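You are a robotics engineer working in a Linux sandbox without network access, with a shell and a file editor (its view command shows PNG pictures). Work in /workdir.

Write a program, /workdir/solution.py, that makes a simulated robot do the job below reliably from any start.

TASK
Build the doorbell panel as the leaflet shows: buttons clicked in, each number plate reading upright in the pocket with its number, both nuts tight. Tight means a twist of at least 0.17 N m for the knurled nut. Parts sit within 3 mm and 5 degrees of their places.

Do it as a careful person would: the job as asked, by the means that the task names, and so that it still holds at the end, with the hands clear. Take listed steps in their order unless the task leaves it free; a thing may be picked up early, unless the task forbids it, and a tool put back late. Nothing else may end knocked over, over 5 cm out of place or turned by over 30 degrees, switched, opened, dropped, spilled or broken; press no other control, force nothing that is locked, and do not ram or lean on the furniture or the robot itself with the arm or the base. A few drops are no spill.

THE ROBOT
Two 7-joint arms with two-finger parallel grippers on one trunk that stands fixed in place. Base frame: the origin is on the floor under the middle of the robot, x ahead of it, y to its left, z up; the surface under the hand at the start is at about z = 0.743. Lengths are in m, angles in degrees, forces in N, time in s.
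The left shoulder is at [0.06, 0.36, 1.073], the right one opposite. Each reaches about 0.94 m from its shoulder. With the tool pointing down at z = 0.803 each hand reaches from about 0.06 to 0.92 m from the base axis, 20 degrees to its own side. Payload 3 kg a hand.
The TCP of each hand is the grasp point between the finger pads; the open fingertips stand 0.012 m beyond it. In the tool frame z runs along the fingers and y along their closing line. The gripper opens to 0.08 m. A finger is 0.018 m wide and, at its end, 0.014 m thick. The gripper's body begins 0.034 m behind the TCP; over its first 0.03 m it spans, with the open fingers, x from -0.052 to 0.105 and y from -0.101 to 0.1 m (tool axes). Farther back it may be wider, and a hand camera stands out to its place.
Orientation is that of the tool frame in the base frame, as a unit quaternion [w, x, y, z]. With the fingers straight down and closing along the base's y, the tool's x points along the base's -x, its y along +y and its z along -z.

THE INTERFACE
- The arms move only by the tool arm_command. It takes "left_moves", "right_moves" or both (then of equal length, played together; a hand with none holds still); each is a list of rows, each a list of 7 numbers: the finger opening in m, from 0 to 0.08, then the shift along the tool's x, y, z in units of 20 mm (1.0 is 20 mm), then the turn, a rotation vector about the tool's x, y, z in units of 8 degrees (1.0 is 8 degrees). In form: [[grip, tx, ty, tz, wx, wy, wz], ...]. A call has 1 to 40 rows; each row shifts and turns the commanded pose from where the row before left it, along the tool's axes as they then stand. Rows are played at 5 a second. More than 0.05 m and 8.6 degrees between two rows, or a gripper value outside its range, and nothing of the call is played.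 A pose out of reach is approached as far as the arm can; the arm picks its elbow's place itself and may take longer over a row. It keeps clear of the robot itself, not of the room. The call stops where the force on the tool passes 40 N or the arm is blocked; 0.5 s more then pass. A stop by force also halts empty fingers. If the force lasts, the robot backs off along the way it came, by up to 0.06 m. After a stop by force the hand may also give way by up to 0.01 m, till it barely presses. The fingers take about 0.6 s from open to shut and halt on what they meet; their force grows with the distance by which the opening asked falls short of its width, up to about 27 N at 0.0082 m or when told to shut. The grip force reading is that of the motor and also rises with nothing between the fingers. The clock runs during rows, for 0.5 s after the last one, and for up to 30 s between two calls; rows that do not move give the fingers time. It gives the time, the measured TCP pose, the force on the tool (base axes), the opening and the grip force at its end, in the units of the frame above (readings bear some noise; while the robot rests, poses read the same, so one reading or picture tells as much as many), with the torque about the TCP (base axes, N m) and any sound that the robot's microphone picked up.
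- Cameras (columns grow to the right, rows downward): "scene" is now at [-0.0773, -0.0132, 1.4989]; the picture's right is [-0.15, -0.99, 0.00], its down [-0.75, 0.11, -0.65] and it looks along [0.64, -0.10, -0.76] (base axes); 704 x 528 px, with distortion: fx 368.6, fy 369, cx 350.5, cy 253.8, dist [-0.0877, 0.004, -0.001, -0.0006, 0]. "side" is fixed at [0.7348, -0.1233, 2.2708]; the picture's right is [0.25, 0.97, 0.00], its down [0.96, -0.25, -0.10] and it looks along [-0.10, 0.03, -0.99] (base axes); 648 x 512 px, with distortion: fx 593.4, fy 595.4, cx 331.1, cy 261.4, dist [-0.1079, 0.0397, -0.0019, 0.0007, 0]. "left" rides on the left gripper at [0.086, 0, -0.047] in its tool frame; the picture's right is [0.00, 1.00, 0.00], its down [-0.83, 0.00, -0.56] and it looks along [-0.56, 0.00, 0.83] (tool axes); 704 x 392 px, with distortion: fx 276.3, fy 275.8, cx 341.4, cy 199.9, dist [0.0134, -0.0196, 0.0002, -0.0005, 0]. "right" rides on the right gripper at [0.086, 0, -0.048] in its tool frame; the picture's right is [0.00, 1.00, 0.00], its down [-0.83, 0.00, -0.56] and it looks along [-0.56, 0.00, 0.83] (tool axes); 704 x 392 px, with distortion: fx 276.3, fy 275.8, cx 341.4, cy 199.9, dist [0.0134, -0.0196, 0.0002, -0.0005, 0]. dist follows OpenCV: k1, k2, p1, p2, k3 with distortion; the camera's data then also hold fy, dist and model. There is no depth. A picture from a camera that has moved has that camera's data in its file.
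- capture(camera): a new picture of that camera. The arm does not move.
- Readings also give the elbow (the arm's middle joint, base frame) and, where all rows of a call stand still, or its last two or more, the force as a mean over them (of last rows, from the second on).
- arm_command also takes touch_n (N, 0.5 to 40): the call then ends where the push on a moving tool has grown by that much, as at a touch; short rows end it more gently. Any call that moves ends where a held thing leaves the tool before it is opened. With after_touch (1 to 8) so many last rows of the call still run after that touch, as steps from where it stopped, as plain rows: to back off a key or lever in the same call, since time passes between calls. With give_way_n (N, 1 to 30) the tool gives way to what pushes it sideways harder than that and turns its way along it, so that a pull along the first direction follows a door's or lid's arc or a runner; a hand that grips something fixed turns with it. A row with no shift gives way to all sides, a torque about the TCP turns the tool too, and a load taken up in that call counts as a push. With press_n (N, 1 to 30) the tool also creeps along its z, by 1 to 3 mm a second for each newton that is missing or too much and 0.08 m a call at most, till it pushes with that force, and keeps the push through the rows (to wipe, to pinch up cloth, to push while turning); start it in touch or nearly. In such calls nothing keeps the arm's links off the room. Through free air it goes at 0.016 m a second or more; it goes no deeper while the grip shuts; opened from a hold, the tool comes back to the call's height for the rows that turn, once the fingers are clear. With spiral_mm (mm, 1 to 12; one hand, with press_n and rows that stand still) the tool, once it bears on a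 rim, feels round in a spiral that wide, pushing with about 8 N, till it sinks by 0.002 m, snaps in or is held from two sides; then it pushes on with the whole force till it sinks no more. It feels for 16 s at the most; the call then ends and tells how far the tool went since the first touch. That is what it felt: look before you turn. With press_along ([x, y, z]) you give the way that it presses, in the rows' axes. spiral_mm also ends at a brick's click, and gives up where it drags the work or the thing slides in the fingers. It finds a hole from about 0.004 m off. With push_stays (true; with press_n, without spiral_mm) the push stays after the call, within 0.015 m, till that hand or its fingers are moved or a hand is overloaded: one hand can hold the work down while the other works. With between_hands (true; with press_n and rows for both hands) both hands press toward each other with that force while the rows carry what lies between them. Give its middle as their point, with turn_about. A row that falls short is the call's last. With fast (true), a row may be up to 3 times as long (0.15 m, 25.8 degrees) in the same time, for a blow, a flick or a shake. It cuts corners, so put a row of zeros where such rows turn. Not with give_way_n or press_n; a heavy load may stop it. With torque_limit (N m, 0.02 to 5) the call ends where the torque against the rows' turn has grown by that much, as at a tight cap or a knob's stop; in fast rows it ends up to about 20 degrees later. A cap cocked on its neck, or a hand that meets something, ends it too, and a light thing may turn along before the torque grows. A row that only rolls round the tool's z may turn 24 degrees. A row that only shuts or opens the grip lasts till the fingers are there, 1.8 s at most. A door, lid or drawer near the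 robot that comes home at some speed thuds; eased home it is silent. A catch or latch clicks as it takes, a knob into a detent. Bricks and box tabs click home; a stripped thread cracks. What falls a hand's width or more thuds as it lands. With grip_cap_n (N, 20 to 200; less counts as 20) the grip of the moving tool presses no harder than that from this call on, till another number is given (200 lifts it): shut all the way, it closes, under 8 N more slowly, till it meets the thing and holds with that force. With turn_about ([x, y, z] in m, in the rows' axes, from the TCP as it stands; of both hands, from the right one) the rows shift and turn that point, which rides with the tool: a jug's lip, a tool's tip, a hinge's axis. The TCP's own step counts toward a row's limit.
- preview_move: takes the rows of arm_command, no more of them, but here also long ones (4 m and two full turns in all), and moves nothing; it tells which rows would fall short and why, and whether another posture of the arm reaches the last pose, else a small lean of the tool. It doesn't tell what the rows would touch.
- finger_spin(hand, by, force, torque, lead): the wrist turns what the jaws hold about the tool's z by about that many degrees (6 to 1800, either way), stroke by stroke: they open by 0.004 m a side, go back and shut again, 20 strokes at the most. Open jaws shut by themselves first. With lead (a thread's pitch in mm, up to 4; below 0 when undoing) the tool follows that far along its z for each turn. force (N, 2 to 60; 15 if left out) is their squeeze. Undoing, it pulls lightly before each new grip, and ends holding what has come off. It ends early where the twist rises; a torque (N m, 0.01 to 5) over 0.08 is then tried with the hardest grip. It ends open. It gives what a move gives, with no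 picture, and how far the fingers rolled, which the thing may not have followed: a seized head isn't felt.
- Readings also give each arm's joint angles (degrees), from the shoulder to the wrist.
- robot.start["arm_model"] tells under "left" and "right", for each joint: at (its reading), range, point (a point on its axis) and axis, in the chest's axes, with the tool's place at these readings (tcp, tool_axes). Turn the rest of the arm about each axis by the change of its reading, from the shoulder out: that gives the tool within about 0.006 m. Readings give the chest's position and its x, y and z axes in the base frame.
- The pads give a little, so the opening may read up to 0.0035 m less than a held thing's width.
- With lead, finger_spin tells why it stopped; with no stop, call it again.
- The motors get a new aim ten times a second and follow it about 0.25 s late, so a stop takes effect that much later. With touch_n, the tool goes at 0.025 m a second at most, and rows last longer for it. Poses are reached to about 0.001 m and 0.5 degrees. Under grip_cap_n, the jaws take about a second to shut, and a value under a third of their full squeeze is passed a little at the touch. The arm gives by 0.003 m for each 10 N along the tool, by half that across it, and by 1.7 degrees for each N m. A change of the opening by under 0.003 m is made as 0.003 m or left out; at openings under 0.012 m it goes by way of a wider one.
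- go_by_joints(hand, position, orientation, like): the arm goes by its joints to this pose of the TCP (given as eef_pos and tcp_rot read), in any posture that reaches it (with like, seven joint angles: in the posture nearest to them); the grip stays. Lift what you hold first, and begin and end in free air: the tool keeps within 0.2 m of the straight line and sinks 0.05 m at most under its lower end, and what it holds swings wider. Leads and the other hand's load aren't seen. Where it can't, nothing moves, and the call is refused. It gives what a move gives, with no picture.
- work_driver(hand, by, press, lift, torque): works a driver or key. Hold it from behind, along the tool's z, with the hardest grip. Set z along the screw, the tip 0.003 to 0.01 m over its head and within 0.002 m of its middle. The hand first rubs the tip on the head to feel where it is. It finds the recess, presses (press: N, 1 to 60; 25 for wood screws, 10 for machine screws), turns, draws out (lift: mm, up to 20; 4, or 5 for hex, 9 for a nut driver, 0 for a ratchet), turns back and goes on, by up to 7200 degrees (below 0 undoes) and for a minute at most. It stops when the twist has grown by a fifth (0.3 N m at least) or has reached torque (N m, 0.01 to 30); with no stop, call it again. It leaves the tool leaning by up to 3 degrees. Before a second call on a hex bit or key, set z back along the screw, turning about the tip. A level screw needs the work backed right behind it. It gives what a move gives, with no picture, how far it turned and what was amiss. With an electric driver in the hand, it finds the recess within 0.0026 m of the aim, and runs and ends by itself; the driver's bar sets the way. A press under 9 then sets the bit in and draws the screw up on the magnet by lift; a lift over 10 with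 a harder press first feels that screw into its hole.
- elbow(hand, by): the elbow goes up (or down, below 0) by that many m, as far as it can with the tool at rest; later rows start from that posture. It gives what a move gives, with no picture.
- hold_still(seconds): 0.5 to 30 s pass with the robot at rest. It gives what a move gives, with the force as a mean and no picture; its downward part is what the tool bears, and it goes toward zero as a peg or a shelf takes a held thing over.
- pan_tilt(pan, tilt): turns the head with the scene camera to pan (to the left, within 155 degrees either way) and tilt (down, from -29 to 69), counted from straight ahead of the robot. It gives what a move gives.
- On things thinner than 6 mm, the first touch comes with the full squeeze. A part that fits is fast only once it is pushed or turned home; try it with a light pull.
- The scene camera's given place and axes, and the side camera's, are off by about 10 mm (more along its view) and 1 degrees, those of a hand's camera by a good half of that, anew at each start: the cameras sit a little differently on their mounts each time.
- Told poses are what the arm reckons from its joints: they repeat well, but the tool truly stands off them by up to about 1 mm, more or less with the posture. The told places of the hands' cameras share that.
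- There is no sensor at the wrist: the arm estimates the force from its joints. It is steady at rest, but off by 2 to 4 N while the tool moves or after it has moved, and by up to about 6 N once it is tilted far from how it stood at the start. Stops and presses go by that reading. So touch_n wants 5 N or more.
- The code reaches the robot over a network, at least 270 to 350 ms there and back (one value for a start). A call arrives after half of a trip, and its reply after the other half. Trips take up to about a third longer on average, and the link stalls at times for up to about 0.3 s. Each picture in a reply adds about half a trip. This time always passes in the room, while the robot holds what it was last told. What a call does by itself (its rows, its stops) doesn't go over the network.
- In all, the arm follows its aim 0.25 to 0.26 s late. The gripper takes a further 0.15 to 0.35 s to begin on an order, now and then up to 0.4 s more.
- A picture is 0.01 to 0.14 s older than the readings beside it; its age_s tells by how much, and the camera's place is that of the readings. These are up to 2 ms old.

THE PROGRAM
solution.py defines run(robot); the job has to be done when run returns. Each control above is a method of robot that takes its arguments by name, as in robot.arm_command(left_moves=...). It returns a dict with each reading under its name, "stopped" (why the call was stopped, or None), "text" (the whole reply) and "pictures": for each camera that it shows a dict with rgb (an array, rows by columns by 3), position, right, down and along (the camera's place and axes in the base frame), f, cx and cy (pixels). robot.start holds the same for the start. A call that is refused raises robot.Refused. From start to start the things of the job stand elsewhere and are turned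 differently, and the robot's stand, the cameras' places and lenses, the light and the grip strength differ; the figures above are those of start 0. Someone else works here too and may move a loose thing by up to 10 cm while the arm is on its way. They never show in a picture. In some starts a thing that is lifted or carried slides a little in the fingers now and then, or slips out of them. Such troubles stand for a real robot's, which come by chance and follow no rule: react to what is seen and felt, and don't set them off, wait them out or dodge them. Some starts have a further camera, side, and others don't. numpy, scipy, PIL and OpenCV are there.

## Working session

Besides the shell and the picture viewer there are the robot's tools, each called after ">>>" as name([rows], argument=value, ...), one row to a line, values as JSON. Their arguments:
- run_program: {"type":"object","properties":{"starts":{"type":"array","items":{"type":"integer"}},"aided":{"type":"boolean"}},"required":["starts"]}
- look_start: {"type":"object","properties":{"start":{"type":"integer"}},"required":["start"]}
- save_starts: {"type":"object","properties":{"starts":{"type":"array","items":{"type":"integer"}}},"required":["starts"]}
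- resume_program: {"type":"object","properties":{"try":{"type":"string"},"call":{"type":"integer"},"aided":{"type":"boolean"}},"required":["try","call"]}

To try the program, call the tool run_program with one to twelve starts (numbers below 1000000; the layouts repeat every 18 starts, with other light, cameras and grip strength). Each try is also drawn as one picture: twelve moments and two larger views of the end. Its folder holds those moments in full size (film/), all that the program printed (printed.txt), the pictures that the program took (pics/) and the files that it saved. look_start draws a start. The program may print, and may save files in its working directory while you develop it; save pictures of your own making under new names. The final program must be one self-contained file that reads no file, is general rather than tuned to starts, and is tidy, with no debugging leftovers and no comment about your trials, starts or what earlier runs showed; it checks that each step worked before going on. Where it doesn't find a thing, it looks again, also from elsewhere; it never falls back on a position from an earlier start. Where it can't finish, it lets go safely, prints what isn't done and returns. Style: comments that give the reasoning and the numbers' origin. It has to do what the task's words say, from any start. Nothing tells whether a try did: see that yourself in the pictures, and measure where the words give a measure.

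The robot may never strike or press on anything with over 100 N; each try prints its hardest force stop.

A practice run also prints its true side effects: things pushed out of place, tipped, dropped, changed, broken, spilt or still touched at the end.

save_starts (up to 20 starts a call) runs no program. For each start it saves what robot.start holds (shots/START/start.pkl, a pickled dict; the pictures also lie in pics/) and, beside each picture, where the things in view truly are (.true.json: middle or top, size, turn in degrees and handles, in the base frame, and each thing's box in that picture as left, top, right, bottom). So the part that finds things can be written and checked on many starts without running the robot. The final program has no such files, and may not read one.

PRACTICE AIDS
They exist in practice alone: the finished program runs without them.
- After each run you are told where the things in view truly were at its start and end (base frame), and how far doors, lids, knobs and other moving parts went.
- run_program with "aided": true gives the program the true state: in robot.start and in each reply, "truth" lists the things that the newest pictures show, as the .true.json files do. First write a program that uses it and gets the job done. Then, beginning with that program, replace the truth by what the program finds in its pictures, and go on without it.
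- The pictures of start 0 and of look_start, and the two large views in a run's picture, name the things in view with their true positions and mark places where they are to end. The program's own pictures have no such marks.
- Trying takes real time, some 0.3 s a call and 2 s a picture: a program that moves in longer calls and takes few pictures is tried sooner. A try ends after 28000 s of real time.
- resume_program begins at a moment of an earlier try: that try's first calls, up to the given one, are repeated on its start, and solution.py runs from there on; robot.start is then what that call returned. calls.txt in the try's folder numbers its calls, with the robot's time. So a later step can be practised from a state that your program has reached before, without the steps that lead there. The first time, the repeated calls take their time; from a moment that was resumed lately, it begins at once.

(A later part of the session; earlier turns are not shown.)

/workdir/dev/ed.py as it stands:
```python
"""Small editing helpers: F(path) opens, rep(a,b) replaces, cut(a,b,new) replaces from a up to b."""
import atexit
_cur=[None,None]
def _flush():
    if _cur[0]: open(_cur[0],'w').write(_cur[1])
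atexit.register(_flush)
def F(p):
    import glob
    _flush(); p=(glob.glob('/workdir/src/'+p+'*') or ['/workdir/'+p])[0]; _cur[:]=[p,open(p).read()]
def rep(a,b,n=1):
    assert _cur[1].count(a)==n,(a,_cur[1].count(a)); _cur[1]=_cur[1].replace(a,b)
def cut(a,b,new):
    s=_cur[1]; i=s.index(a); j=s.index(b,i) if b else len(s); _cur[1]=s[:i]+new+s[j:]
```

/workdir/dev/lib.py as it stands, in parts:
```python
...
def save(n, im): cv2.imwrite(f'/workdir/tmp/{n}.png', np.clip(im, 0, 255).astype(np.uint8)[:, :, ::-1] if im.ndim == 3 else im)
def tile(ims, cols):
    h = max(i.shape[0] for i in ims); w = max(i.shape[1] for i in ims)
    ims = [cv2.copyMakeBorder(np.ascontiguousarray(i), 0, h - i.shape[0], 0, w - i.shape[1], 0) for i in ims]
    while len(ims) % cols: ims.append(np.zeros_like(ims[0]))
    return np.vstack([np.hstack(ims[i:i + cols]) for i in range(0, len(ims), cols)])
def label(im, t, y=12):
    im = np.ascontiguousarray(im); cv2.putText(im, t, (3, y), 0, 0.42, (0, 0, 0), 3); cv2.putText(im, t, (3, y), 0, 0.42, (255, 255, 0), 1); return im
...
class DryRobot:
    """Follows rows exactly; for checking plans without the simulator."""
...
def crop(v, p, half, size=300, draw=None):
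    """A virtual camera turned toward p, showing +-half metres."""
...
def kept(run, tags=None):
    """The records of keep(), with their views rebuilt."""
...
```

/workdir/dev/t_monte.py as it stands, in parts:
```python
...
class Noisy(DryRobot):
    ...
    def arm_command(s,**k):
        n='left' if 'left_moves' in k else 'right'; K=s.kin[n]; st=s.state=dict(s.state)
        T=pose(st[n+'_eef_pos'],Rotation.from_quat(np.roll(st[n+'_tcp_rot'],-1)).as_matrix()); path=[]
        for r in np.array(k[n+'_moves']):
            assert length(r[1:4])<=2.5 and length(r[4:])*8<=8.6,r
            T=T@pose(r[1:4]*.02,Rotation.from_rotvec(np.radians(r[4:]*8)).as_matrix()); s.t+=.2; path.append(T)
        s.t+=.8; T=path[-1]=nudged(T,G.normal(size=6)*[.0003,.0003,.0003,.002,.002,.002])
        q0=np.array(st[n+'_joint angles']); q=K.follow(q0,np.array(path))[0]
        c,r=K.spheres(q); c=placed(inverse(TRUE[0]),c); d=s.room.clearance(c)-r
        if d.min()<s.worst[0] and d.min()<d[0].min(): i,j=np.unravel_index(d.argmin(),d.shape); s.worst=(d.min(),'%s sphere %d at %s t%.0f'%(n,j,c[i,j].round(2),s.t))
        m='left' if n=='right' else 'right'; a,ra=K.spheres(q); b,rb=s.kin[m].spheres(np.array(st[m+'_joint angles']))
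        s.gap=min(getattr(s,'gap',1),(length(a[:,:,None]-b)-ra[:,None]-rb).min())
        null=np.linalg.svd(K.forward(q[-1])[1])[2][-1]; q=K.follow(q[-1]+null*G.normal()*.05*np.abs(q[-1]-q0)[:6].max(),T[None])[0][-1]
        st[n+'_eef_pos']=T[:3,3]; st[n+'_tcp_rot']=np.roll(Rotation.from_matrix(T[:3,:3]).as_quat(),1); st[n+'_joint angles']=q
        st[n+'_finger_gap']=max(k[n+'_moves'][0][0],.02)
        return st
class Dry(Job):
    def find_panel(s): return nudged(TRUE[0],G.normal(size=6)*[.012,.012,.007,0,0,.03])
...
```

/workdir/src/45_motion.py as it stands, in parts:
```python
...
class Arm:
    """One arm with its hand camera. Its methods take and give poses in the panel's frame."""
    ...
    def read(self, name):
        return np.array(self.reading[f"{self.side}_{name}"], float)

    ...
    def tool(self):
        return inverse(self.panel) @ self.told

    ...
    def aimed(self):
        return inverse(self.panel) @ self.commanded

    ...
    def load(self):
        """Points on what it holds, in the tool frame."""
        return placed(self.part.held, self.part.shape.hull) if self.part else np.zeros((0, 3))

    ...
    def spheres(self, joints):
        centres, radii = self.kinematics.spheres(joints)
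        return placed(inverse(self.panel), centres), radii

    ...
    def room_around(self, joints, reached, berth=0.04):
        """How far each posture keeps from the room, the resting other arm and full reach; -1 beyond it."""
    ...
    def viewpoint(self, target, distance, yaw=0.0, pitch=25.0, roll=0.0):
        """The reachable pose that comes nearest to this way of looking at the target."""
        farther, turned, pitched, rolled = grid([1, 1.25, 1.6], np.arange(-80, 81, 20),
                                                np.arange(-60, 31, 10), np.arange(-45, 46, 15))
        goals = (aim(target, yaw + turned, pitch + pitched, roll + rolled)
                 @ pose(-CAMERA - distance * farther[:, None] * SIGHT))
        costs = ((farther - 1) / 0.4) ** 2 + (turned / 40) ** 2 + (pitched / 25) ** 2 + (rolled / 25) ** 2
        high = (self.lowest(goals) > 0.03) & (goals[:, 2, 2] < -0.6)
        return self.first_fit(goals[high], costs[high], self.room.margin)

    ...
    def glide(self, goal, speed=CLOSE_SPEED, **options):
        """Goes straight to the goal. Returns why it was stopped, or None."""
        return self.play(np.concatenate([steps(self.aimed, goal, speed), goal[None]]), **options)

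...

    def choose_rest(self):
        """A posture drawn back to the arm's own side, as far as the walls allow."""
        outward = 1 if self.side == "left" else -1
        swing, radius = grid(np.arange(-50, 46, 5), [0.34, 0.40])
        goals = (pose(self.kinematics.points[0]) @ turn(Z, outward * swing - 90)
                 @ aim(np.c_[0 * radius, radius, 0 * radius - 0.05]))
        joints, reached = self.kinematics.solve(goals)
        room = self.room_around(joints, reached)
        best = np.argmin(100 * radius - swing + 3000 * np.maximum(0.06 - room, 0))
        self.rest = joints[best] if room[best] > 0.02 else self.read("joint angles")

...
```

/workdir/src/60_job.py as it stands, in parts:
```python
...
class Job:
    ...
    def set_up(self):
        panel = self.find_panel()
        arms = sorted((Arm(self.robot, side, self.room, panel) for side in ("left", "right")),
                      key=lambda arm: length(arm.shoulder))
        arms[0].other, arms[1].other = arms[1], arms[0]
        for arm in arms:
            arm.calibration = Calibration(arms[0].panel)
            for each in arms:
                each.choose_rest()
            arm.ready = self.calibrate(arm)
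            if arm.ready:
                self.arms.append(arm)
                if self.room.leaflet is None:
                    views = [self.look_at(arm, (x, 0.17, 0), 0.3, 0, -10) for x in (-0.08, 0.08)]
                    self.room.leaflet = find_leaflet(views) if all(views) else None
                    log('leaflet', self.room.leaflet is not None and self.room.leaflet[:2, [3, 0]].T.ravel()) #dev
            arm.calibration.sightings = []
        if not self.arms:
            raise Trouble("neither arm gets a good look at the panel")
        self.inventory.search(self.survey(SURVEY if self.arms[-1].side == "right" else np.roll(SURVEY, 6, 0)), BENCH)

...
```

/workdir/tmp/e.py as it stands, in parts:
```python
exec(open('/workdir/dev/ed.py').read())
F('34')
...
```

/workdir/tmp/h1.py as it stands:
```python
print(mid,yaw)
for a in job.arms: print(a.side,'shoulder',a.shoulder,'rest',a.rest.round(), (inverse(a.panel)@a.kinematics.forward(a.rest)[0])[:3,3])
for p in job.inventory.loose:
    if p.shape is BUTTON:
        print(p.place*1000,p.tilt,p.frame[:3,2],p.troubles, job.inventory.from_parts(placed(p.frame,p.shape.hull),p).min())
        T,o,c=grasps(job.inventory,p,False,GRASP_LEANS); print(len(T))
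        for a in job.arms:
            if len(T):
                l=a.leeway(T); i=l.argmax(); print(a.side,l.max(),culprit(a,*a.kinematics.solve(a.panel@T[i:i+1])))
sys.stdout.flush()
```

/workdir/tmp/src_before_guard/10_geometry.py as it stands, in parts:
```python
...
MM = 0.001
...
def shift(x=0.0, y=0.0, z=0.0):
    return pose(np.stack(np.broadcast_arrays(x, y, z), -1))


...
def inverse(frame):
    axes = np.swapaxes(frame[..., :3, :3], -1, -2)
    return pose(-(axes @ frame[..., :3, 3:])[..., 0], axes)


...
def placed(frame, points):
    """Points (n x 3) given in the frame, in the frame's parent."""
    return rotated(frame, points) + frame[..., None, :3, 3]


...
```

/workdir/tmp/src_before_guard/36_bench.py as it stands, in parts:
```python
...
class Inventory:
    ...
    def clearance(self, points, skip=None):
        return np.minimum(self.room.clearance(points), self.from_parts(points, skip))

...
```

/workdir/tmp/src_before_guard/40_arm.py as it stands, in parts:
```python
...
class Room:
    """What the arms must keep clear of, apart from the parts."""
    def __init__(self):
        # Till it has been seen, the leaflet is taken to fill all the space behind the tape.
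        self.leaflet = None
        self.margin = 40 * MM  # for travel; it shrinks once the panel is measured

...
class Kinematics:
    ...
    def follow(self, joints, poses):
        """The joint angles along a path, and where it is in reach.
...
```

```bash
cd /workdir && python3 - <<'E'
exec(open('/workdir/dev/lib.py').read())
LAY,PANELS=pickle.load(open('/workdir/tmp/layouts.pkl','rb'))
print(len(PANELS), sorted(PANELS)[84:])
room=Room()
for n in sorted(PANELS):
    r=DryRobot(n); out=[]
    for s in ('left','right'):
        a=Arm(r,s,room,PANELS[n]); c,rr=a.spheres(a.read('joint angles')); out.append(((room.clearance(c)-rr).min(), a.tool[:3,3].round(2)))
    if min(o[0] for o in out)<.04 or n in (13,67,85,103): print(n,out)
E
for k in 0 1 2 3 4 5; do for b in 13 67 85 86; do echo $((4000+b+93*k)); done; done | xargs -P2 -I{} sh -c 'OMP_NUM_THREADS=1 python3 dev/t_monte.py {} 1' | sort -k2
```

```text
93 [84, 85, 103, 121, 1000, 1001, 5000, 5001, 99999]
13 [(np.float64(0.086812436002579), array([-0.35, -0.36,  0.22])), (np.float64(-0.004881768696435739), array([ 0.47, -0.17,  0.23]))]
67 [(np.float64(-0.0005735943743505889), array([-0.45, -0.3 ,  0.27])), (np.float64(0.34651617834843185), array([ 0.05, -0.19,  0.3 ]))]
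85 [(np.float64(0.09039907902623158), array([-0.34, -0.36,  0.26])), (np.float64(0.06399713895221289), array([ 0.39, -0.25,  0.27]))]
103 [(np.float64(0.015760545095633068), array([-0.47, -0.24,  0.24])), (np.float64(0.257374317359533), array([ 0.03, -0.11,  0.27]))]
4086 [103   0] yaw 0 cpu 3   arms 2, setup events 0
4179 [103   0] yaw 0 cpu 3   arms 2, setup events 0
4272 [103   0] yaw 0 cpu 3   arms 2, setup events 0
4365 [103   0] yaw 0 cpu 3   arms 2, setup events 0
4458 [103   0] yaw 0 cpu 3   arms 2, setup events 0
4551 [103   0] yaw 0 cpu 3   arms 2, setup events 0
4013 [13  0] yaw 0 cpu 3   arms 2, setup events 0
4106 [13  0] yaw 0 cpu 3   arms 2, setup events 0
4199 [13  0] yaw 0 cpu 3   arms 2, setup events 0
4292 [13  0] yaw 0 cpu 3   arms 2, setup events 0
4385 [13  0] yaw 0 cpu 3   arms 2, setup events 0
4478 [13  0] yaw 0 cpu 3   arms 2, setup events 0
4160 [67  0] yaw 0 cpu 3   arms 2, setup events 0
4253 [67  0] yaw 0 cpu 3   arms 2, setup events 0
4346 [67  0] yaw 0 cpu 3   arms 2, setup events 0
4439 [67  0] yaw 0 cpu 3   arms 2, setup events 0
4532 [67  0] yaw 0 cpu 3   arms 2, setup events 0
4067 [67  0] yaw 0 cpu 3  worst -0.012 left sphere 67 at [-0.54 -0.36  0.31] t3 arms 2, setup events 0
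4271 [85  0] yaw 0 cpu 3   arms 2, setup events 0
4364 [85  0] yaw 0 cpu 3   arms 2, setup events 0
4457 [85  0] yaw 0 cpu 3   arms 2, setup events 0
4085 [85  0] yaw 0 cpu 4   arms 2, setup events 1
4178 [85  0] yaw 0 cpu 4   arms 2, setup events 1
4550 [85  0] yaw 0 cpu 4   arms 2, setup events 1
```

```bash
cd /workdir && cat > tmp/fp.py <<'E'
exec(open('/workdir/dev/lib.py').read())
LAY,PANELS=pickle.load(open('/workdir/tmp/layouts.pkl','rb'))
E=[]
for n in sorted(PANELS)[int(sys.argv[1])::2]:
    r=DryRobot(n); P=Job(r).find_panel(); D=inverse(P)@PANELS[n]
    pts=np.array([[-.54,-.36,.3],[.55,-.17,.3]]); e=(placed(D,pts)-pts); E.append(e.ravel())
    if n in (13,67,85,103): print(n,(e*1000).round().tolist())
print((np.std(E,0)*1000).round(), (np.abs(E).max(0)*1000).round())
E
(OMP_NUM_THREADS=1 python3 tmp/fp.py 0 > tmp/o0.txt &); OMP_NUM_THREADS=1 python3 tmp/fp.py 1; sleep 10; cat tmp/o0.txt; sed -n 1,30p dev/layouts2.py
```

```text
13 [[-12.0, 26.0, -10.0], [-10.0, 13.0, -10.0]]
67 [[-7.0, 11.0, -8.0], [-5.0, -2.0, -8.0]]
85 [[-12.0, 6.0, -2.0], [-10.0, -7.0, -2.0]]
[14. 18.  6. 12. 14.  6.] [43. 46. 13. 34. 34. 13.]
103 [[3.0, 11.0, -7.0], [5.0, -2.0, -7.0]]
[15. 18.  5. 12. 16.  5.] [38. 51. 12. 30. 48. 12.]
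"""Adds layouts from runs' first checkpoints."""
exec(open('/workdir/dev/lib.py').read())
out,panels=pickle.load(open('/workdir/tmp/layouts.pkl','rb'))
for run in ('023_start5','020_start12','023_start15','023_start17'):
    st=pickle.load(open(f'/workdir/runs/{run}/state_0.pkl','rb')); k=int(run.split('start')[1])
    out[k]=dict(leaflet=st['leaflet'],parts=[(n,f) for n,f,_ in st['loose']]); print(run,len(st['loose']))
    P={n:f[:3,3] for n,f in out[k]['parts']}
    for d in glob.glob('/workdir/shots/*'):
        n=int(d.split('/')[-1])
        if n%18!=k: continue
        T=json.load(open(sorted(glob.glob(d+'/pics/*scene.true.json'))[0])); T=T['things'] if isinstance(T,dict) and 'things' in T else T
        f=[t for t in T if t['name']=='face plate']; sp=[t for t in T if 'speaker' in t['name']]
        if not f or not sp: print('skip',n); continue
        a,b=np.array(f[0]['centre']),np.array(sp[0]['centre']); u,v=b-a,P['speaker']-P['face plate']
        if abs(length(u)-length(v))>.006: print('differs',n,length(u)-length(v))
        R=turn(Z,np.degrees(np.arctan2(u[1],u[0])-np.arctan2(v[1],v[0]))); panels[n]=pose(a-rotated(R,P['face plate']))@R
pickle.dump((out,panels),open('/workdir/tmp/layouts.pkl','wb')); print(len(panels))
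```

```bash
cd /workdir && python3 - <<'E'
exec(open('/workdir/dev/ed.py').read())
F('45')
rep("""costs[high], self.room.margin)""","""costs[high], min(self.room.margin, 40 * MM))""")
F('40')
rep("""        self.margin = 40 * MM  # for travel; it shrinks once the panel is measured""","""        self.margin = 60 * MM  # for travel: till the panel is measured closely, the walls may be 45 mm off""")
E
(OMP_NUM_THREADS=1 python3 -u dev/t_monte.py 4000 93 > tmp/mc_a.txt 2>&1 &) ; OMP_NUM_THREADS=1 timeout 550 python3 -u dev/t_monte.py 4093 93 > tmp/mc_b.txt 2>&1; wc -l tmp/mc_?.txt;  grep -hv "arms 2, setup events 0$" tmp/mc_a.txt tmp/mc_b.txt| cut -c1-220; grep -h "ARMS\|worst" tmp/mc_?.txt
```

```text
  93 tmp/mc_a.txt
  93 tmp/mc_b.txt
 186 total
4085 [85  0] yaw 0 cpu 4   arms 2, setup events 1
4178 [85  0] yaw 0 cpu 4   arms 2, setup events 1
4067 [67  0] yaw 0 cpu 3  worst -0.012 left sphere 67 at [-0.54 -0.36  0.31] t3 arms 2, setup events 0
```

```bash
cd /workdir && cat > dev/ends.py <<'E'
"""ends.py batch: the final looks of a dev batch as one picture."""
exec(open('/workdir/dev/lib.py').read())
ims=[]
for d in sorted(glob.glob('/workdir/runs/%s_*'%sys.argv[1])):
    run=d.split('/')[-1]; r=kept(run,['final'])
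    if r: ims.append(label(crop(r[-1]['views'][0],(0,0,0),.17,520)[90:430],run))
save('a',tile(ims,3))
E
python3 dev/ends.py 034
```

```text
(no output)
```

View /workdir/tmp/a.png

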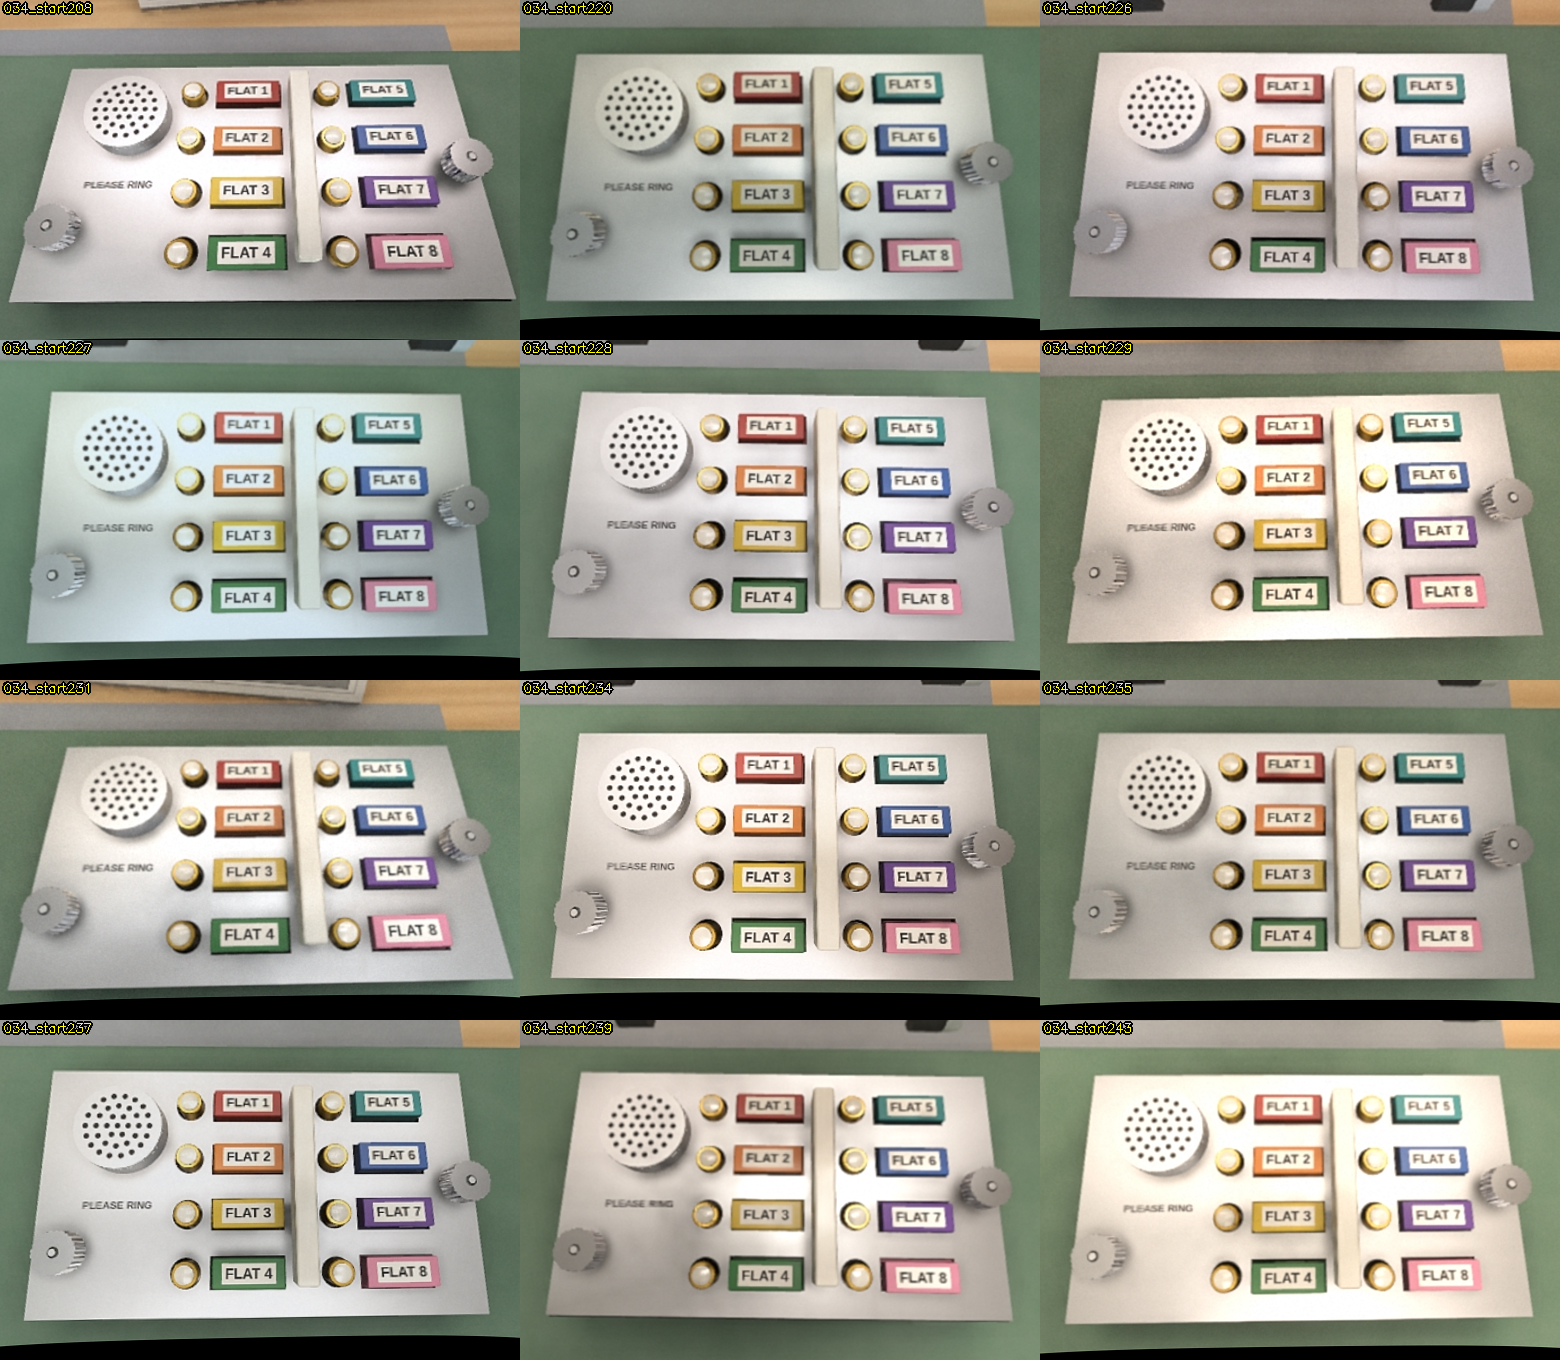

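```bash
cd /workdir && sed "s/^        m='left' if n==/        if d.min()<-.002: print([f.name for f in traceback.extract_stack()][-7:], d.min(1).round(3), placed(inverse(TRUE[0]),np.array(path)[:,:3,3]).round(3)[[0,1,2,3,4,-1]], heading(inverse(TRUE[0])@np.array(path)).round(), q[-1].round())\n&/" dev/t_monte.py | sed "s/def find_panel(s): return \(.*\)/def find_panel(s): P=\1; print(placed(inverse(P)@TRUE[0],[[-.54,-.36,.3]])); return P/" > tmp/monte_dbg.py && OMP_NUM_THREADS=1 python3 tmp/monte_dbg.py 4067 1
```

```text
[[-0.525 -0.381  0.303]]
['park', 'go_in_stages', 'go', 'play', 'send', 'call', 'arm_command'] [-0.001 -0.012 -0.005  0.004  0.013  0.023  0.034  0.045  0.057  0.057] [[-0.452 -0.303  0.266]
 [-0.443 -0.341  0.263]
 [-0.434 -0.38   0.261]
 [-0.424 -0.418  0.259]
 [-0.415 -0.456  0.257]
 [-0.378 -0.61   0.249]] [43. 38. 33. 28. 23. 18. 13.  8.  3.  3.] [ 33. -35.   7. 159.   5.  56.  -4.]
4067 [67  0] yaw 0 cpu 3  worst -0.012 left sphere 67 at [-0.54 -0.36  0.31] t3 arms 2, setup events 0
```

```bash
cd /workdir && python3 - <<'E'
exec(open('/workdir/dev/ed.py').read())
F('45')
rep('''    def choose_rest(self):''','''    def draw_in(self):
        """Takes a hand that starts close to a wall straight away from it."""
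        way = shift(-np.sign(self.aimed[0, 3]) * np.array([0, self.room.margin])) @ self.aimed
        now, then = self.room_around(*self.kinematics.follow(self.read("joint angles"), self.panel @ way))
        if now < min(then, self.room.margin):
            self.glide(way[1])

    def choose_rest(self):''')
F('60')
rep("""        arms[0].other, arms[1].other = arms[1], arms[0]
        for arm in arms:
""","""        arms[0].other, arms[1].other = arms[1], arms[0]
        for arm in arms:
            arm.draw_in()
        for arm in arms:
""")
E
for k in 0 1 2 3 4 5 6 7; do for b in 13 67 85 86; do echo $((4000+b+93*k)); done; done | xargs -P2 -I{} sh -c 'OMP_NUM_THREADS=1 python3 dev/t_monte.py {} 1' | sort -k2 | grep -v "   arms 2, setup events 0"; for s in 3011 3063; do HOOK=tmp/h1.py ON="TROUBLE" OMP_NUM_THREADS=1 timeout 250 python3 -u dev/t_monte.py $s 1 > tmp/o$s.txt & done; wait; cat tmp/o3011.txt tmp/o3063.txt
```

```text
4085 [85  0] yaw 0 cpu 4   arms 2, setup events 1
4178 [85  0] yaw 0 cpu 5   arms 2, setup events 1
4550 [85  0] yaw 0 cpu 5   arms 2, setup events 1
4643 [85  0] yaw 0 cpu 5   arms 2, setup events 1
4736 [85  0] yaw 0 cpu 5   arms 2, setup events 1
[3 0] 0
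right shoulder [ 0.325 -0.604  0.293] rest [-15. -34.   0. 159.  -0.  55.   0.] [ 0.374 -0.268  0.243]
left shoulder [-0.39  -0.687  0.293] rest [ 10. -34.   0. 159.  -0.  55.  -0.] [-0.371 -0.348  0.243]
[-411.202   74.534  -20.798] 0.00011459665254114654 [0. 0. 1.] 0 0.013460865872502632
905
right -1.0 unreached at 0/1 [ 46.  86.   0.  16. -20.  86. 112.]
left 0.05420221277568048 box11 0.021 row 0/1 sphere 4 at [-0.45 -0.37  0.37]
[-494.131  -33.884  -29.798] 0.00011459665254114654 [0. 0. 1.] 0 0.039443458985750246
710
right -1.0 unreached at 0/1 [  48.   86.    0.   17.    4.   83. -143.]
left 0.03221227201514511 box9 0.032 row 0/1 sphere 34 at [-0.56 -0.09  0.03]
[-354.951    2.631  -20.798] 0.00011459665254114654 [0. 0. 1.] 0 0.01965295191561276
1211
right -1.0 unreached at 0/1 [  43.   85.    0.   15.   -5.  103. -193.]
left 0.05420221277572922 box1 0.054 row 0/1 sphere 65 at [-0.4   0.02  0.04]
[-408.327  104.72   -22.   ] 89.99999999999999 [ 0.519 -0.855  0.   ] 0 0.012314489428071607
169
right -1.0 unreached at 0/1 [40. 87.  0. 19. -3. 61. 17.]
left 0.04491523910721805 box11 0.027 row 0/1 sphere 4 at [-0.45 -0.37  0.36]
[-518.279   61.116  -29.798] 0.00011459665254114654 [0. 0. 1.] 0 0.06
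214
right -1.0 unreached at 0/1 [ 43.  86.   0.  16.  10.  74. -75.]
left 0.020220834620112687 box11 -0.003 row 0/1 sphere 4 at [-0.5  -0.39  0.4 ]
[-193.401  158.967  -31.   ] 89.99999999999999 [0.046 0.999 0.   ] 0 0.06
1
right -1.0 unreached at 0/1 [28. 89.  0. 25. -2. 41. 41.]
left -1.0 unreached at 0/1 [ 23.  99.   0.   5. -21.  60.  19.]
3063 [13  0] yaw 0 cpu 49   arms 2, setup events 0
```

```bash
cd /workdir && cat src/10_geometry.py src/20_view.py
```

```text
"""Builds the doorbell panel in the leaflet's order: speaker, eight buttons, number
plates 1-4 and 5-8, face plate, two knurled nuts.

Everything is planned in the frame of the back panel as it lies at first: the origin
is the middle of its top, x runs to the right as its digits read, y away from the
reader, z up. The panel also serves as the target on which each hand camera is
calibrated. Parts are found by fitting their edges to the hand cameras' pictures. A part
that can't go straight to its place (tipped over, or out of the placing arm's reach) is
first set down on the mat, as often as it takes to right it.

Lengths are in m, angles in degrees, forces in N, unless a name or comment says otherwise.
"""
import functools
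import itertools
import re

import cv2
import numpy as np
from scipy.ndimage import maximum_filter
from scipy.optimize import least_squares
from scipy.spatial.transform import Rotation

MM = 0.001
X, Y, Z = np.eye(3)

# ---- The kit and the bench, measured by triangulation in calibrated hand pictures. ----
PANEL_HALF = np.array([140, 80]) * MM
ROWS = np.array([54, 18, -18, -54]) * MM
SOCKETS = np.array([[x * MM, y] for x in (-46, 47) for y in ROWS])
POCKETS = np.array([[x * MM, y] for x in (-8, 85) for y in ROWS])  # numbered 1 to 8
SPEAKER_WELL = np.array([-88, 36]) * MM
POCKET_HALF, SOCKET_RADIUS, WELL_RADIUS = np.array([25, 12]) * MM, 9 * MM, 24 * MM
STUDS = np.array([[-118, -40], [126, 0]]) * MM
STUD_TOP = 20 * MM
FLOOR = -6 * MM  # of sockets, pockets and the well
MAT_Z, BENCH_Z = -30 * MM, -39 * MM
MAT = np.array([[-0.450, -0.215], [0.410, 0.125]])  # lower and upper corner
TAPE = np.array([[-0.320, 0.125], [0.180, 0.165]])
BENCH = np.array([[-0.610, -0.245], [0.770, 0.515]])
# Centroid of each printed digit from the middle of its pocket.
DIGIT_OFFSETS = np.array([[-0.27, -0.62], [-0.04, -0.20], [0.38, -0.06], [0.33, -0.21],
                          [-0.18, 0.18], [-0.45, -0.13], [-0.11, 1.62], [-0.22, 0.04]]) * MM
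DIGITS = np.c_[POCKETS + DIGIT_OFFSETS, np.full(8, -5.5 * MM)]
# The bench's height is told as about 0.743 m; this only seeds the search for the panel.
PANEL_HEIGHT_GUESS = 0.743 - BENCH_Z

# ---- The gripper, from the robot's description. ----
TIP = 12 * MM  # fingertips beyond the TCP
FINGER_HALF_WIDTH, FINGER_THICKNESS = 9 * MM, 14 * MM
OPEN = 80 * MM
EMPTY_GAP = 8 * MM  # well under the thinnest handle, the face plate's bar


class Trouble(Exception):
    """A step didn't work out; the caller looks again and retries."""


class NoWay(Trouble):
    """No clear way to a pose was found; nothing has moved."""


# ======================================================================================
# Poses: 4 x 4 matrices, singly or stacked
# ======================================================================================

def pose(place=(0, 0, 0), axes=np.eye(3)):
    place, axes = np.asarray(place, float), np.asarray(axes, float)
    result = np.zeros(np.broadcast_shapes(place.shape[:-1], axes.shape[:-2]) + (4, 4))
    result[..., :3, :3], result[..., :3, 3], result[..., 3, 3] = axes, place, 1
    return result


def shift(x=0.0, y=0.0, z=0.0):
    return pose(np.stack(np.broadcast_arrays(x, y, z), -1))


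def turn(axis, degrees):
    vector = np.radians(degrees)[..., None] * np.asarray(axis, float)
    matrix = Rotation.from_rotvec(vector.reshape(-1, 3)).as_matrix()
    return pose(axes=matrix.reshape(vector.shape + (3,)))


def inverse(frame):
    axes = np.swapaxes(frame[..., :3, :3], -1, -2)
    return pose(-(axes @ frame[..., :3, 3:])[..., 0], axes)


def rotated(frame, vectors):
    return np.asarray(vectors) @ np.swapaxes(frame[..., :3, :3], -1, -2)


def placed(frame, points):
    """Points (n x 3) given in the frame, in the frame's parent."""
    return rotated(frame, points) + frame[..., None, :3, 3]


def rotation_vector(frame):
    """In radians."""
    matrix = frame[..., :3, :3]
    return Rotation.from_matrix(matrix.reshape(-1, 3, 3)).as_rotvec().reshape(matrix.shape[:-1])


def difference(start, end):
    """Shift and rotation vector (radians), both in the parent's axes, from start to end."""
    return np.concatenate([end[..., :3, 3] - start[..., :3, 3],
                           rotation_vector(end @ inverse(start))], -1)


def nudged(frame, step):
    """The frame shifted and turned about its own origin: the reverse of difference()."""
    spin = turn(step[..., 3:], np.degrees(1.0))
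    return pose(frame[..., :3, 3] + step[..., :3], (spin @ frame)[..., :3, :3])


def length(vectors):
    return np.sqrt(np.einsum("...i,...i", vectors, vectors))


def unit(vectors):
    return vectors / (length(vectors)[..., None] + 1e-12)


def apart(a, b):
    """Distance and angle between two poses."""
    step = difference(a, b)
    return length(step[..., :3]), np.degrees(length(step[..., 3:]))


def angle_between(a, b):
    return np.degrees(np.arccos(np.clip(np.sum(unit(a) * unit(b), -1), -1, 1)))


def wrapped(degrees):
    return (degrees + 180) % 360 - 180


# Fingers straight down, closing along the panel's x, the camera on the reader's side.
DOWN = pose(axes=np.array([-Y, -X, -Z]).T)


def aim(place, yaw=0.0, pitch=0.0, roll=0.0):
    """A tool pose. Pitch turns about the closing line and raises the camera."""
    return pose(place) @ turn(Z, yaw) @ DOWN @ turn(Y, pitch) @ turn(X, roll)


def grid(*values):
    """Every combination of the values, as one flat array for each."""
    return [v.ravel() for v in np.meshgrid(*values, indexing="ij")]


def inside(points, corners, margin=0.0):
    x, y = points[..., 0], points[..., 1]
    return ((x >= corners[0][0] - margin) & (x <= corners[1][0] + margin)
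            & (y >= corners[0][1] - margin) & (y <= corners[1][1] + margin))


def box_distance(points, low, high):
    """Signed distance from a box that is aligned with the axes."""
    excess = np.maximum(np.asarray(low) - points, points - np.asarray(high))
    deepest = np.maximum(np.maximum(excess[..., 0], excess[..., 1]), excess[..., 2])
    return length(np.maximum(excess, 0)) + np.minimum(deepest, 0)


def box_corners(low, high):
    return np.array(list(itertools.product(*zip(low, high))))


# ======================================================================================
# Pictures
# ======================================================================================

def sample(image, pixels, interpolation=cv2.INTER_LINEAR):
    """The image's values at an array of pixel positions of any shape."""
    flat = pixels.reshape(-1, 2).astype(np.float32)
    count = len(flat)
    block = np.zeros((count // 1024 + 1, 1024, 2), np.float32)  # remap limits each side
    block.reshape(-1, 2)[:count] = flat
    values = cv2.remap(image, block, None, interpolation, borderMode=cv2.BORDER_CONSTANT)
    return values.reshape(-1, *image.shape[2:])[:count].reshape(pixels.shape[:-1] + image.shape[2:])


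def blurred(image, pixels):
    return cv2.GaussianBlur(image.astype(np.float32), (0, 0), pixels)


def plane(low, high, step, z=0.0):
    """A level raster of points: rows run along y, columns along x."""
    x, y = np.meshgrid(np.arange(low[0], high[0] + step / 2, step),
                       np.arange(low[1], high[1] + step / 2, step))
    return np.stack([x, y, np.full_like(x, z)], -1)


def finger_blocks(gap):
    """Corners (tool frame) of each finger's pad and of the slanted stem behind it."""
    pad = [(0, TIP), (FINGER_THICKNESS, TIP), (0, -7 * MM), (FINGER_THICKNESS, -7 * MM)]
    stem = [(9 * MM, -5 * MM), (16 * MM, -5 * MM), (16 * MM, -24 * MM), (27 * MM, -24 * MM)]
    return [np.array([[x, side * (gap / 2 + y), z] for y, z in outline
                      for x in (-FINGER_HALF_WIDTH, FINGER_HALF_WIDTH)])
            for side in (-1, 1) for outline in (pad, stem)]


class View:
    """One picture and the camera that took it."""

    def __init__(self, picture):
        self.rgb = np.asarray(picture["rgb"], np.uint8)
        axes = np.array([picture["right"], picture["down"], picture["along"]]).T
        self.told = pose(picture["position"], Rotation.from_matrix(axes).as_matrix())
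        self.camera = self.told
        self.focal = np.array([picture["f"], picture.get("fy", picture["f"])])
        self.centre = np.array([picture["cx"], picture["cy"]]) - 0.5  # told from the corner
        self.distortion = np.array(picture.get("dist", np.zeros(5)), float)
        self.told_tool = self.tool = self.gap = self.cast = None  # known for a hand's picture
        self._usable = self._slopes = None

    @property
    def eye(self):
        return self.camera[:3, 3]

    def project(self, points):
        local = (points - self.eye) @ self.camera[:3, :3]
        depth = np.maximum(local[..., 2], 1e-4)
        x, y = local[..., 0] / depth, local[..., 1] / depth
        # The lens model folds back beyond the picture's corners, so it is frozen there.
        r2 = np.minimum(x * x + y * y, 2.6)
        k1, k2, p1, p2, k3 = self.distortion
        gain = 1 + r2 * (k1 + r2 * (k2 + r2 * k3)) + np.clip(2 * (p1 * y + p2 * x), -0.1, 0.1)
        return (np.stack([x * gain + p2 * r2, y * gain + p1 * r2], -1)
                * self.focal + self.centre)

    def rays(self, pixels):
        wanted = (pixels - self.centre) / self.focal
        flat = cv2.undistortPoints(wanted.reshape(-1, 1, 2), np.eye(3), self.distortion)
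        flat = flat.reshape(pixels.shape)
        return unit(rotated(self.camera, np.concatenate([flat, np.ones_like(flat[..., :1])], -1)))

    def on_level(self, rays, z):
        """Where the rays meet the level z."""
        return self.eye + rays * ((z - self.eye[2]) / np.minimum(rays[..., 2], -1e-3))[..., None]

    @property
    def usable(self):
        """Mask of the pixels that show neither the border nor the hand's own fingers."""
        if self._usable is None:
            self._usable = np.zeros(self.rgb.shape[:2], np.uint8)
            self._usable[3:-3, 3:-3] = 1
            if self.tool is not None:
                for block in finger_blocks(self.gap):
                    self.paint(self._usable, placed(self.tool, block), 0, margin=3)
        return self._usable

    def paint(self, mask, points, value, margin=0):
        """Fills the outline of a convex body in a mask."""
        pixels = np.clip(self.project(points), -3000, 3000)
        hull = cv2.convexHull(np.round(pixels).astype(np.int32))
        cv2.fillConvexPoly(mask, hull, value)
        if margin:
            cv2.polylines(mask, [hull], True, value, 2 * margin)

    def sees(self, points):
        return sample(self.usable, self.project(points), cv2.INTER_NEAREST) > 0

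    def colours(self, points):
        return sample(self.rgb, self.project(points)).astype(np.float32)

    def label_map(self):
        return label_pixels(self)

    def labels(self, points):
        return sample(self.label_map, self.project(points), cv2.INTER_NEAREST)

    def blank(self, part):
        """Takes a part's own colours out of the labels. What lies on it in other colours stays."""
        outline = np.zeros_like(self.usable)
        corners = placed(part.frame, part.shape.hull)
        if self.sees(corners).any():
            self.paint(outline, corners, 1, margin=2)
            self.label_map[(outline > 0) & (part.shape.evidence.max(0) > 0)[self.label_map]] = 0

    @property
    def slopes(self):
        """Gradients of log colour across and down (times 10000), which don't depend on the light."""
        if self._slopes is None:
            logs = np.log(blurred(self.rgb, 0.8) + 20)
            self._slopes = [cv2.Sobel(logs, cv2.CV_32F, dx, 1 - dx, scale=1e4 / 8).astype(np.int16)
                            for dx in (1, 0)]
        return self._slopes

    def across(self, points, tangents):
        """Pixels of points on edges, and the unit normals of those edges in the picture."""
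        pixels = self.project(points)
        along = unit(self.project(points + 0.2 * MM * tangents) - pixels)
        return pixels, np.stack([-along[..., 1], along[..., 0]], -1)

    def contrast(self, pixels, normals):
        """The colour gradient along the normals, less what runs across them."""
        gx, gy = (sample(g, pixels) * np.float32(1e-4) for g in self.slopes)
        nx, ny = normals[..., :1].astype(np.float32), normals[..., 1:].astype(np.float32)
        return np.maximum(length(gx * nx + gy * ny) - length(gx * ny - gy * nx), 0)

    def snap(self, pixels, normals, reach):
        """Moves expected edge pixels along their normals onto the nearest strong edge.

        Returns the new pixels and their contrast.
        """
        steps = np.arange(-reach - 0.5, reach + 0.6, 0.5)
        line = pixels[:, None] + steps[:, None] * normals[:, None]
        strength = self.contrast(line, normals[:, None])
        peaks = (strength[:, 1:-1] >= strength[:, :-2]) & (strength[:, 1:-1] > strength[:, 2:])
        strength, steps = strength[:, 1:-1] * peaks, steps[1:-1]
        best = np.argmax(np.sqrt(strength) * np.exp(-(steps / reach) ** 2), 1)
        # The lens blurs in linear light: only there is the steepest point the true edge.
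        near = steps[best][:, None] + np.arange(-2.0, 2.1, 0.25)
        line = pixels[:, None] + near[..., None] * normals[:, None]
        light = sample(self.rgb.astype(np.float32), line, cv2.INTER_CUBIC) ** 2
        slope = length(light[:, 2:] - light[:, :-2])
        weight = np.maximum(slope - 0.7 * slope.max(1, keepdims=True), 0) + 1e-6
        offset = np.sum(weight * near[:, 1:-1], 1) / weight.sum(1)
        return pixels + offset[:, None] * normals, strength[np.arange(len(best)), best]


# ======================================================================================
# Finding the back panel, and calibrating a hand on it
# ======================================================================================

PANEL_RIM = 20 * MM  # of mat around the panel that is part of its template


def panel_template(step):
    """Brightness and greenness of the empty panel, seen from above."""
    points = plane(-PANEL_HALF - PANEL_RIM, PANEL_HALF + PANEL_RIM, step)
    on_mat = ~inside(points, [-PANEL_HALF, PANEL_HALF])
    bright = 0.45 * on_mat + 0.45 * (length(points[..., :2] - SPEAKER_WELL) < 23 * MM)
    for pocket, socket in zip(POCKETS, SOCKETS):
        for half, gain in (((23 * MM, 11 * MM), 0.4), ((4 * MM, 7 * MM), 0.45)):
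            bright += gain * inside(points, [pocket - half, pocket + half])
        bright += 0.5 * (length(points[..., :2] - socket) < 4 * MM)
    return blurred(np.dstack([bright, 0.45 * on_mat]), 1)


def match_panel(view, frame, reach, yaws, step):
    """Best match of the panel's template within reach of the frame's origin: score, pose."""
    template = panel_template(step)
    points = placed(frame, plane((-reach, -reach), (reach, reach), step))
    seen = view.sees(points)
    if not seen.any():
        return 0.0, frame
    logs = np.log(view.colours(points) + 10)
    green = np.clip(2 * logs[..., 1] - logs[..., 0] - logs[..., 2], 0, 0.6)
    picture = np.dstack([logs.mean(2), green])
    blank = np.median(picture[seen], 0)
    picture[~seen] = blank
    middle = (len(picture) - 1) / 2
    best = 0.0, frame
    for yaw in yaws:
        spin = cv2.getRotationMatrix2D((middle, middle), float(yaw), 1)
        level = cv2.warpAffine(picture, spin, picture.shape[:2], borderValue=blank.tolist())
        scores = cv2.matchTemplate(level, template, cv2.TM_CCOEFF_NORMED)
        # A blank area correlates with anything, so half the template's contrast is asked.
        power = cv2.matchTemplate(level, template, cv2.TM_CCOEFF)
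        scores[power < 0.4 * template.var((0, 1)).sum() * template[..., 0].size] = 0
        _, score, _, corner = cv2.minMaxLoc(scores)
        if score > best[0]:
            x, y = (np.array(corner) - middle) * step + PANEL_HALF + PANEL_RIM
            best = score, frame @ turn(Z, yaw) @ shift(x, y)
    return best


def find_digits(view, panel):
    """Numbers and pixels of the centroids of the pockets' digits that the view shows."""
    window = plane((-9 * MM, -10 * MM), (9 * MM, 10 * MM), 0.25 * MM)
    numbers, pixels = [], []
    for number, centre in enumerate(DIGITS):
        for _ in range(4):
            points = placed(panel, centre + window)
            grey = view.colours(points).min(2)
            dark, light = np.percentile(grey, [35, 97])
            ink = np.clip(2 * (grey - dark) / (light - dark + 1e-6) - 0.5, 0, 1) + 1e-9
            centre = centre + np.tensordot(ink, window, 2) / ink.sum()
        cut_off = max(ink[[0, -1]].max(), ink[:, [0, -1]].max()) > 0.3
        # The pocket's rim hides part of a digit that is seen too much aslant.
        sight = rotated(inverse(panel), view.eye - points[0, 0])
        steep = abs(sight[0]) < 2.5 * sight[2] and abs(sight[1]) < 0.75 * sight[2]
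        if light > 1.3 * dark and steep and not cut_off and view.sees(points).all():
            numbers.append(number)
            pixels.append(view.project(placed(panel, centre[None]))[0])
    return numbers, np.reshape(pixels, (-1, 2))


def find_outline(view, panel):
    """Points on the panel's top edges that stand against the mat: points, pixels, normals."""
    share = np.linspace(-0.9, 0.9, 8)
    outward = np.repeat([X, -X, Y, -Y], len(share), 0)
    tangents = np.cross(Z, outward)
    points = (outward + np.tile(share, 4)[:, None] * tangents) * [*PANEL_HALF, 0]
    there = placed(panel, points)
    pixels, normals = view.across(there, rotated(panel, tangents))
    pixels, contrast = view.snap(pixels, normals, 4)
    wall_hidden = np.sum((view.eye - there) * rotated(panel, outward), 1) < -10 * MM
    good = view.sees(there) & wall_hidden & (contrast > 0.04)
    return points[good], pixels[good], normals[good]
```

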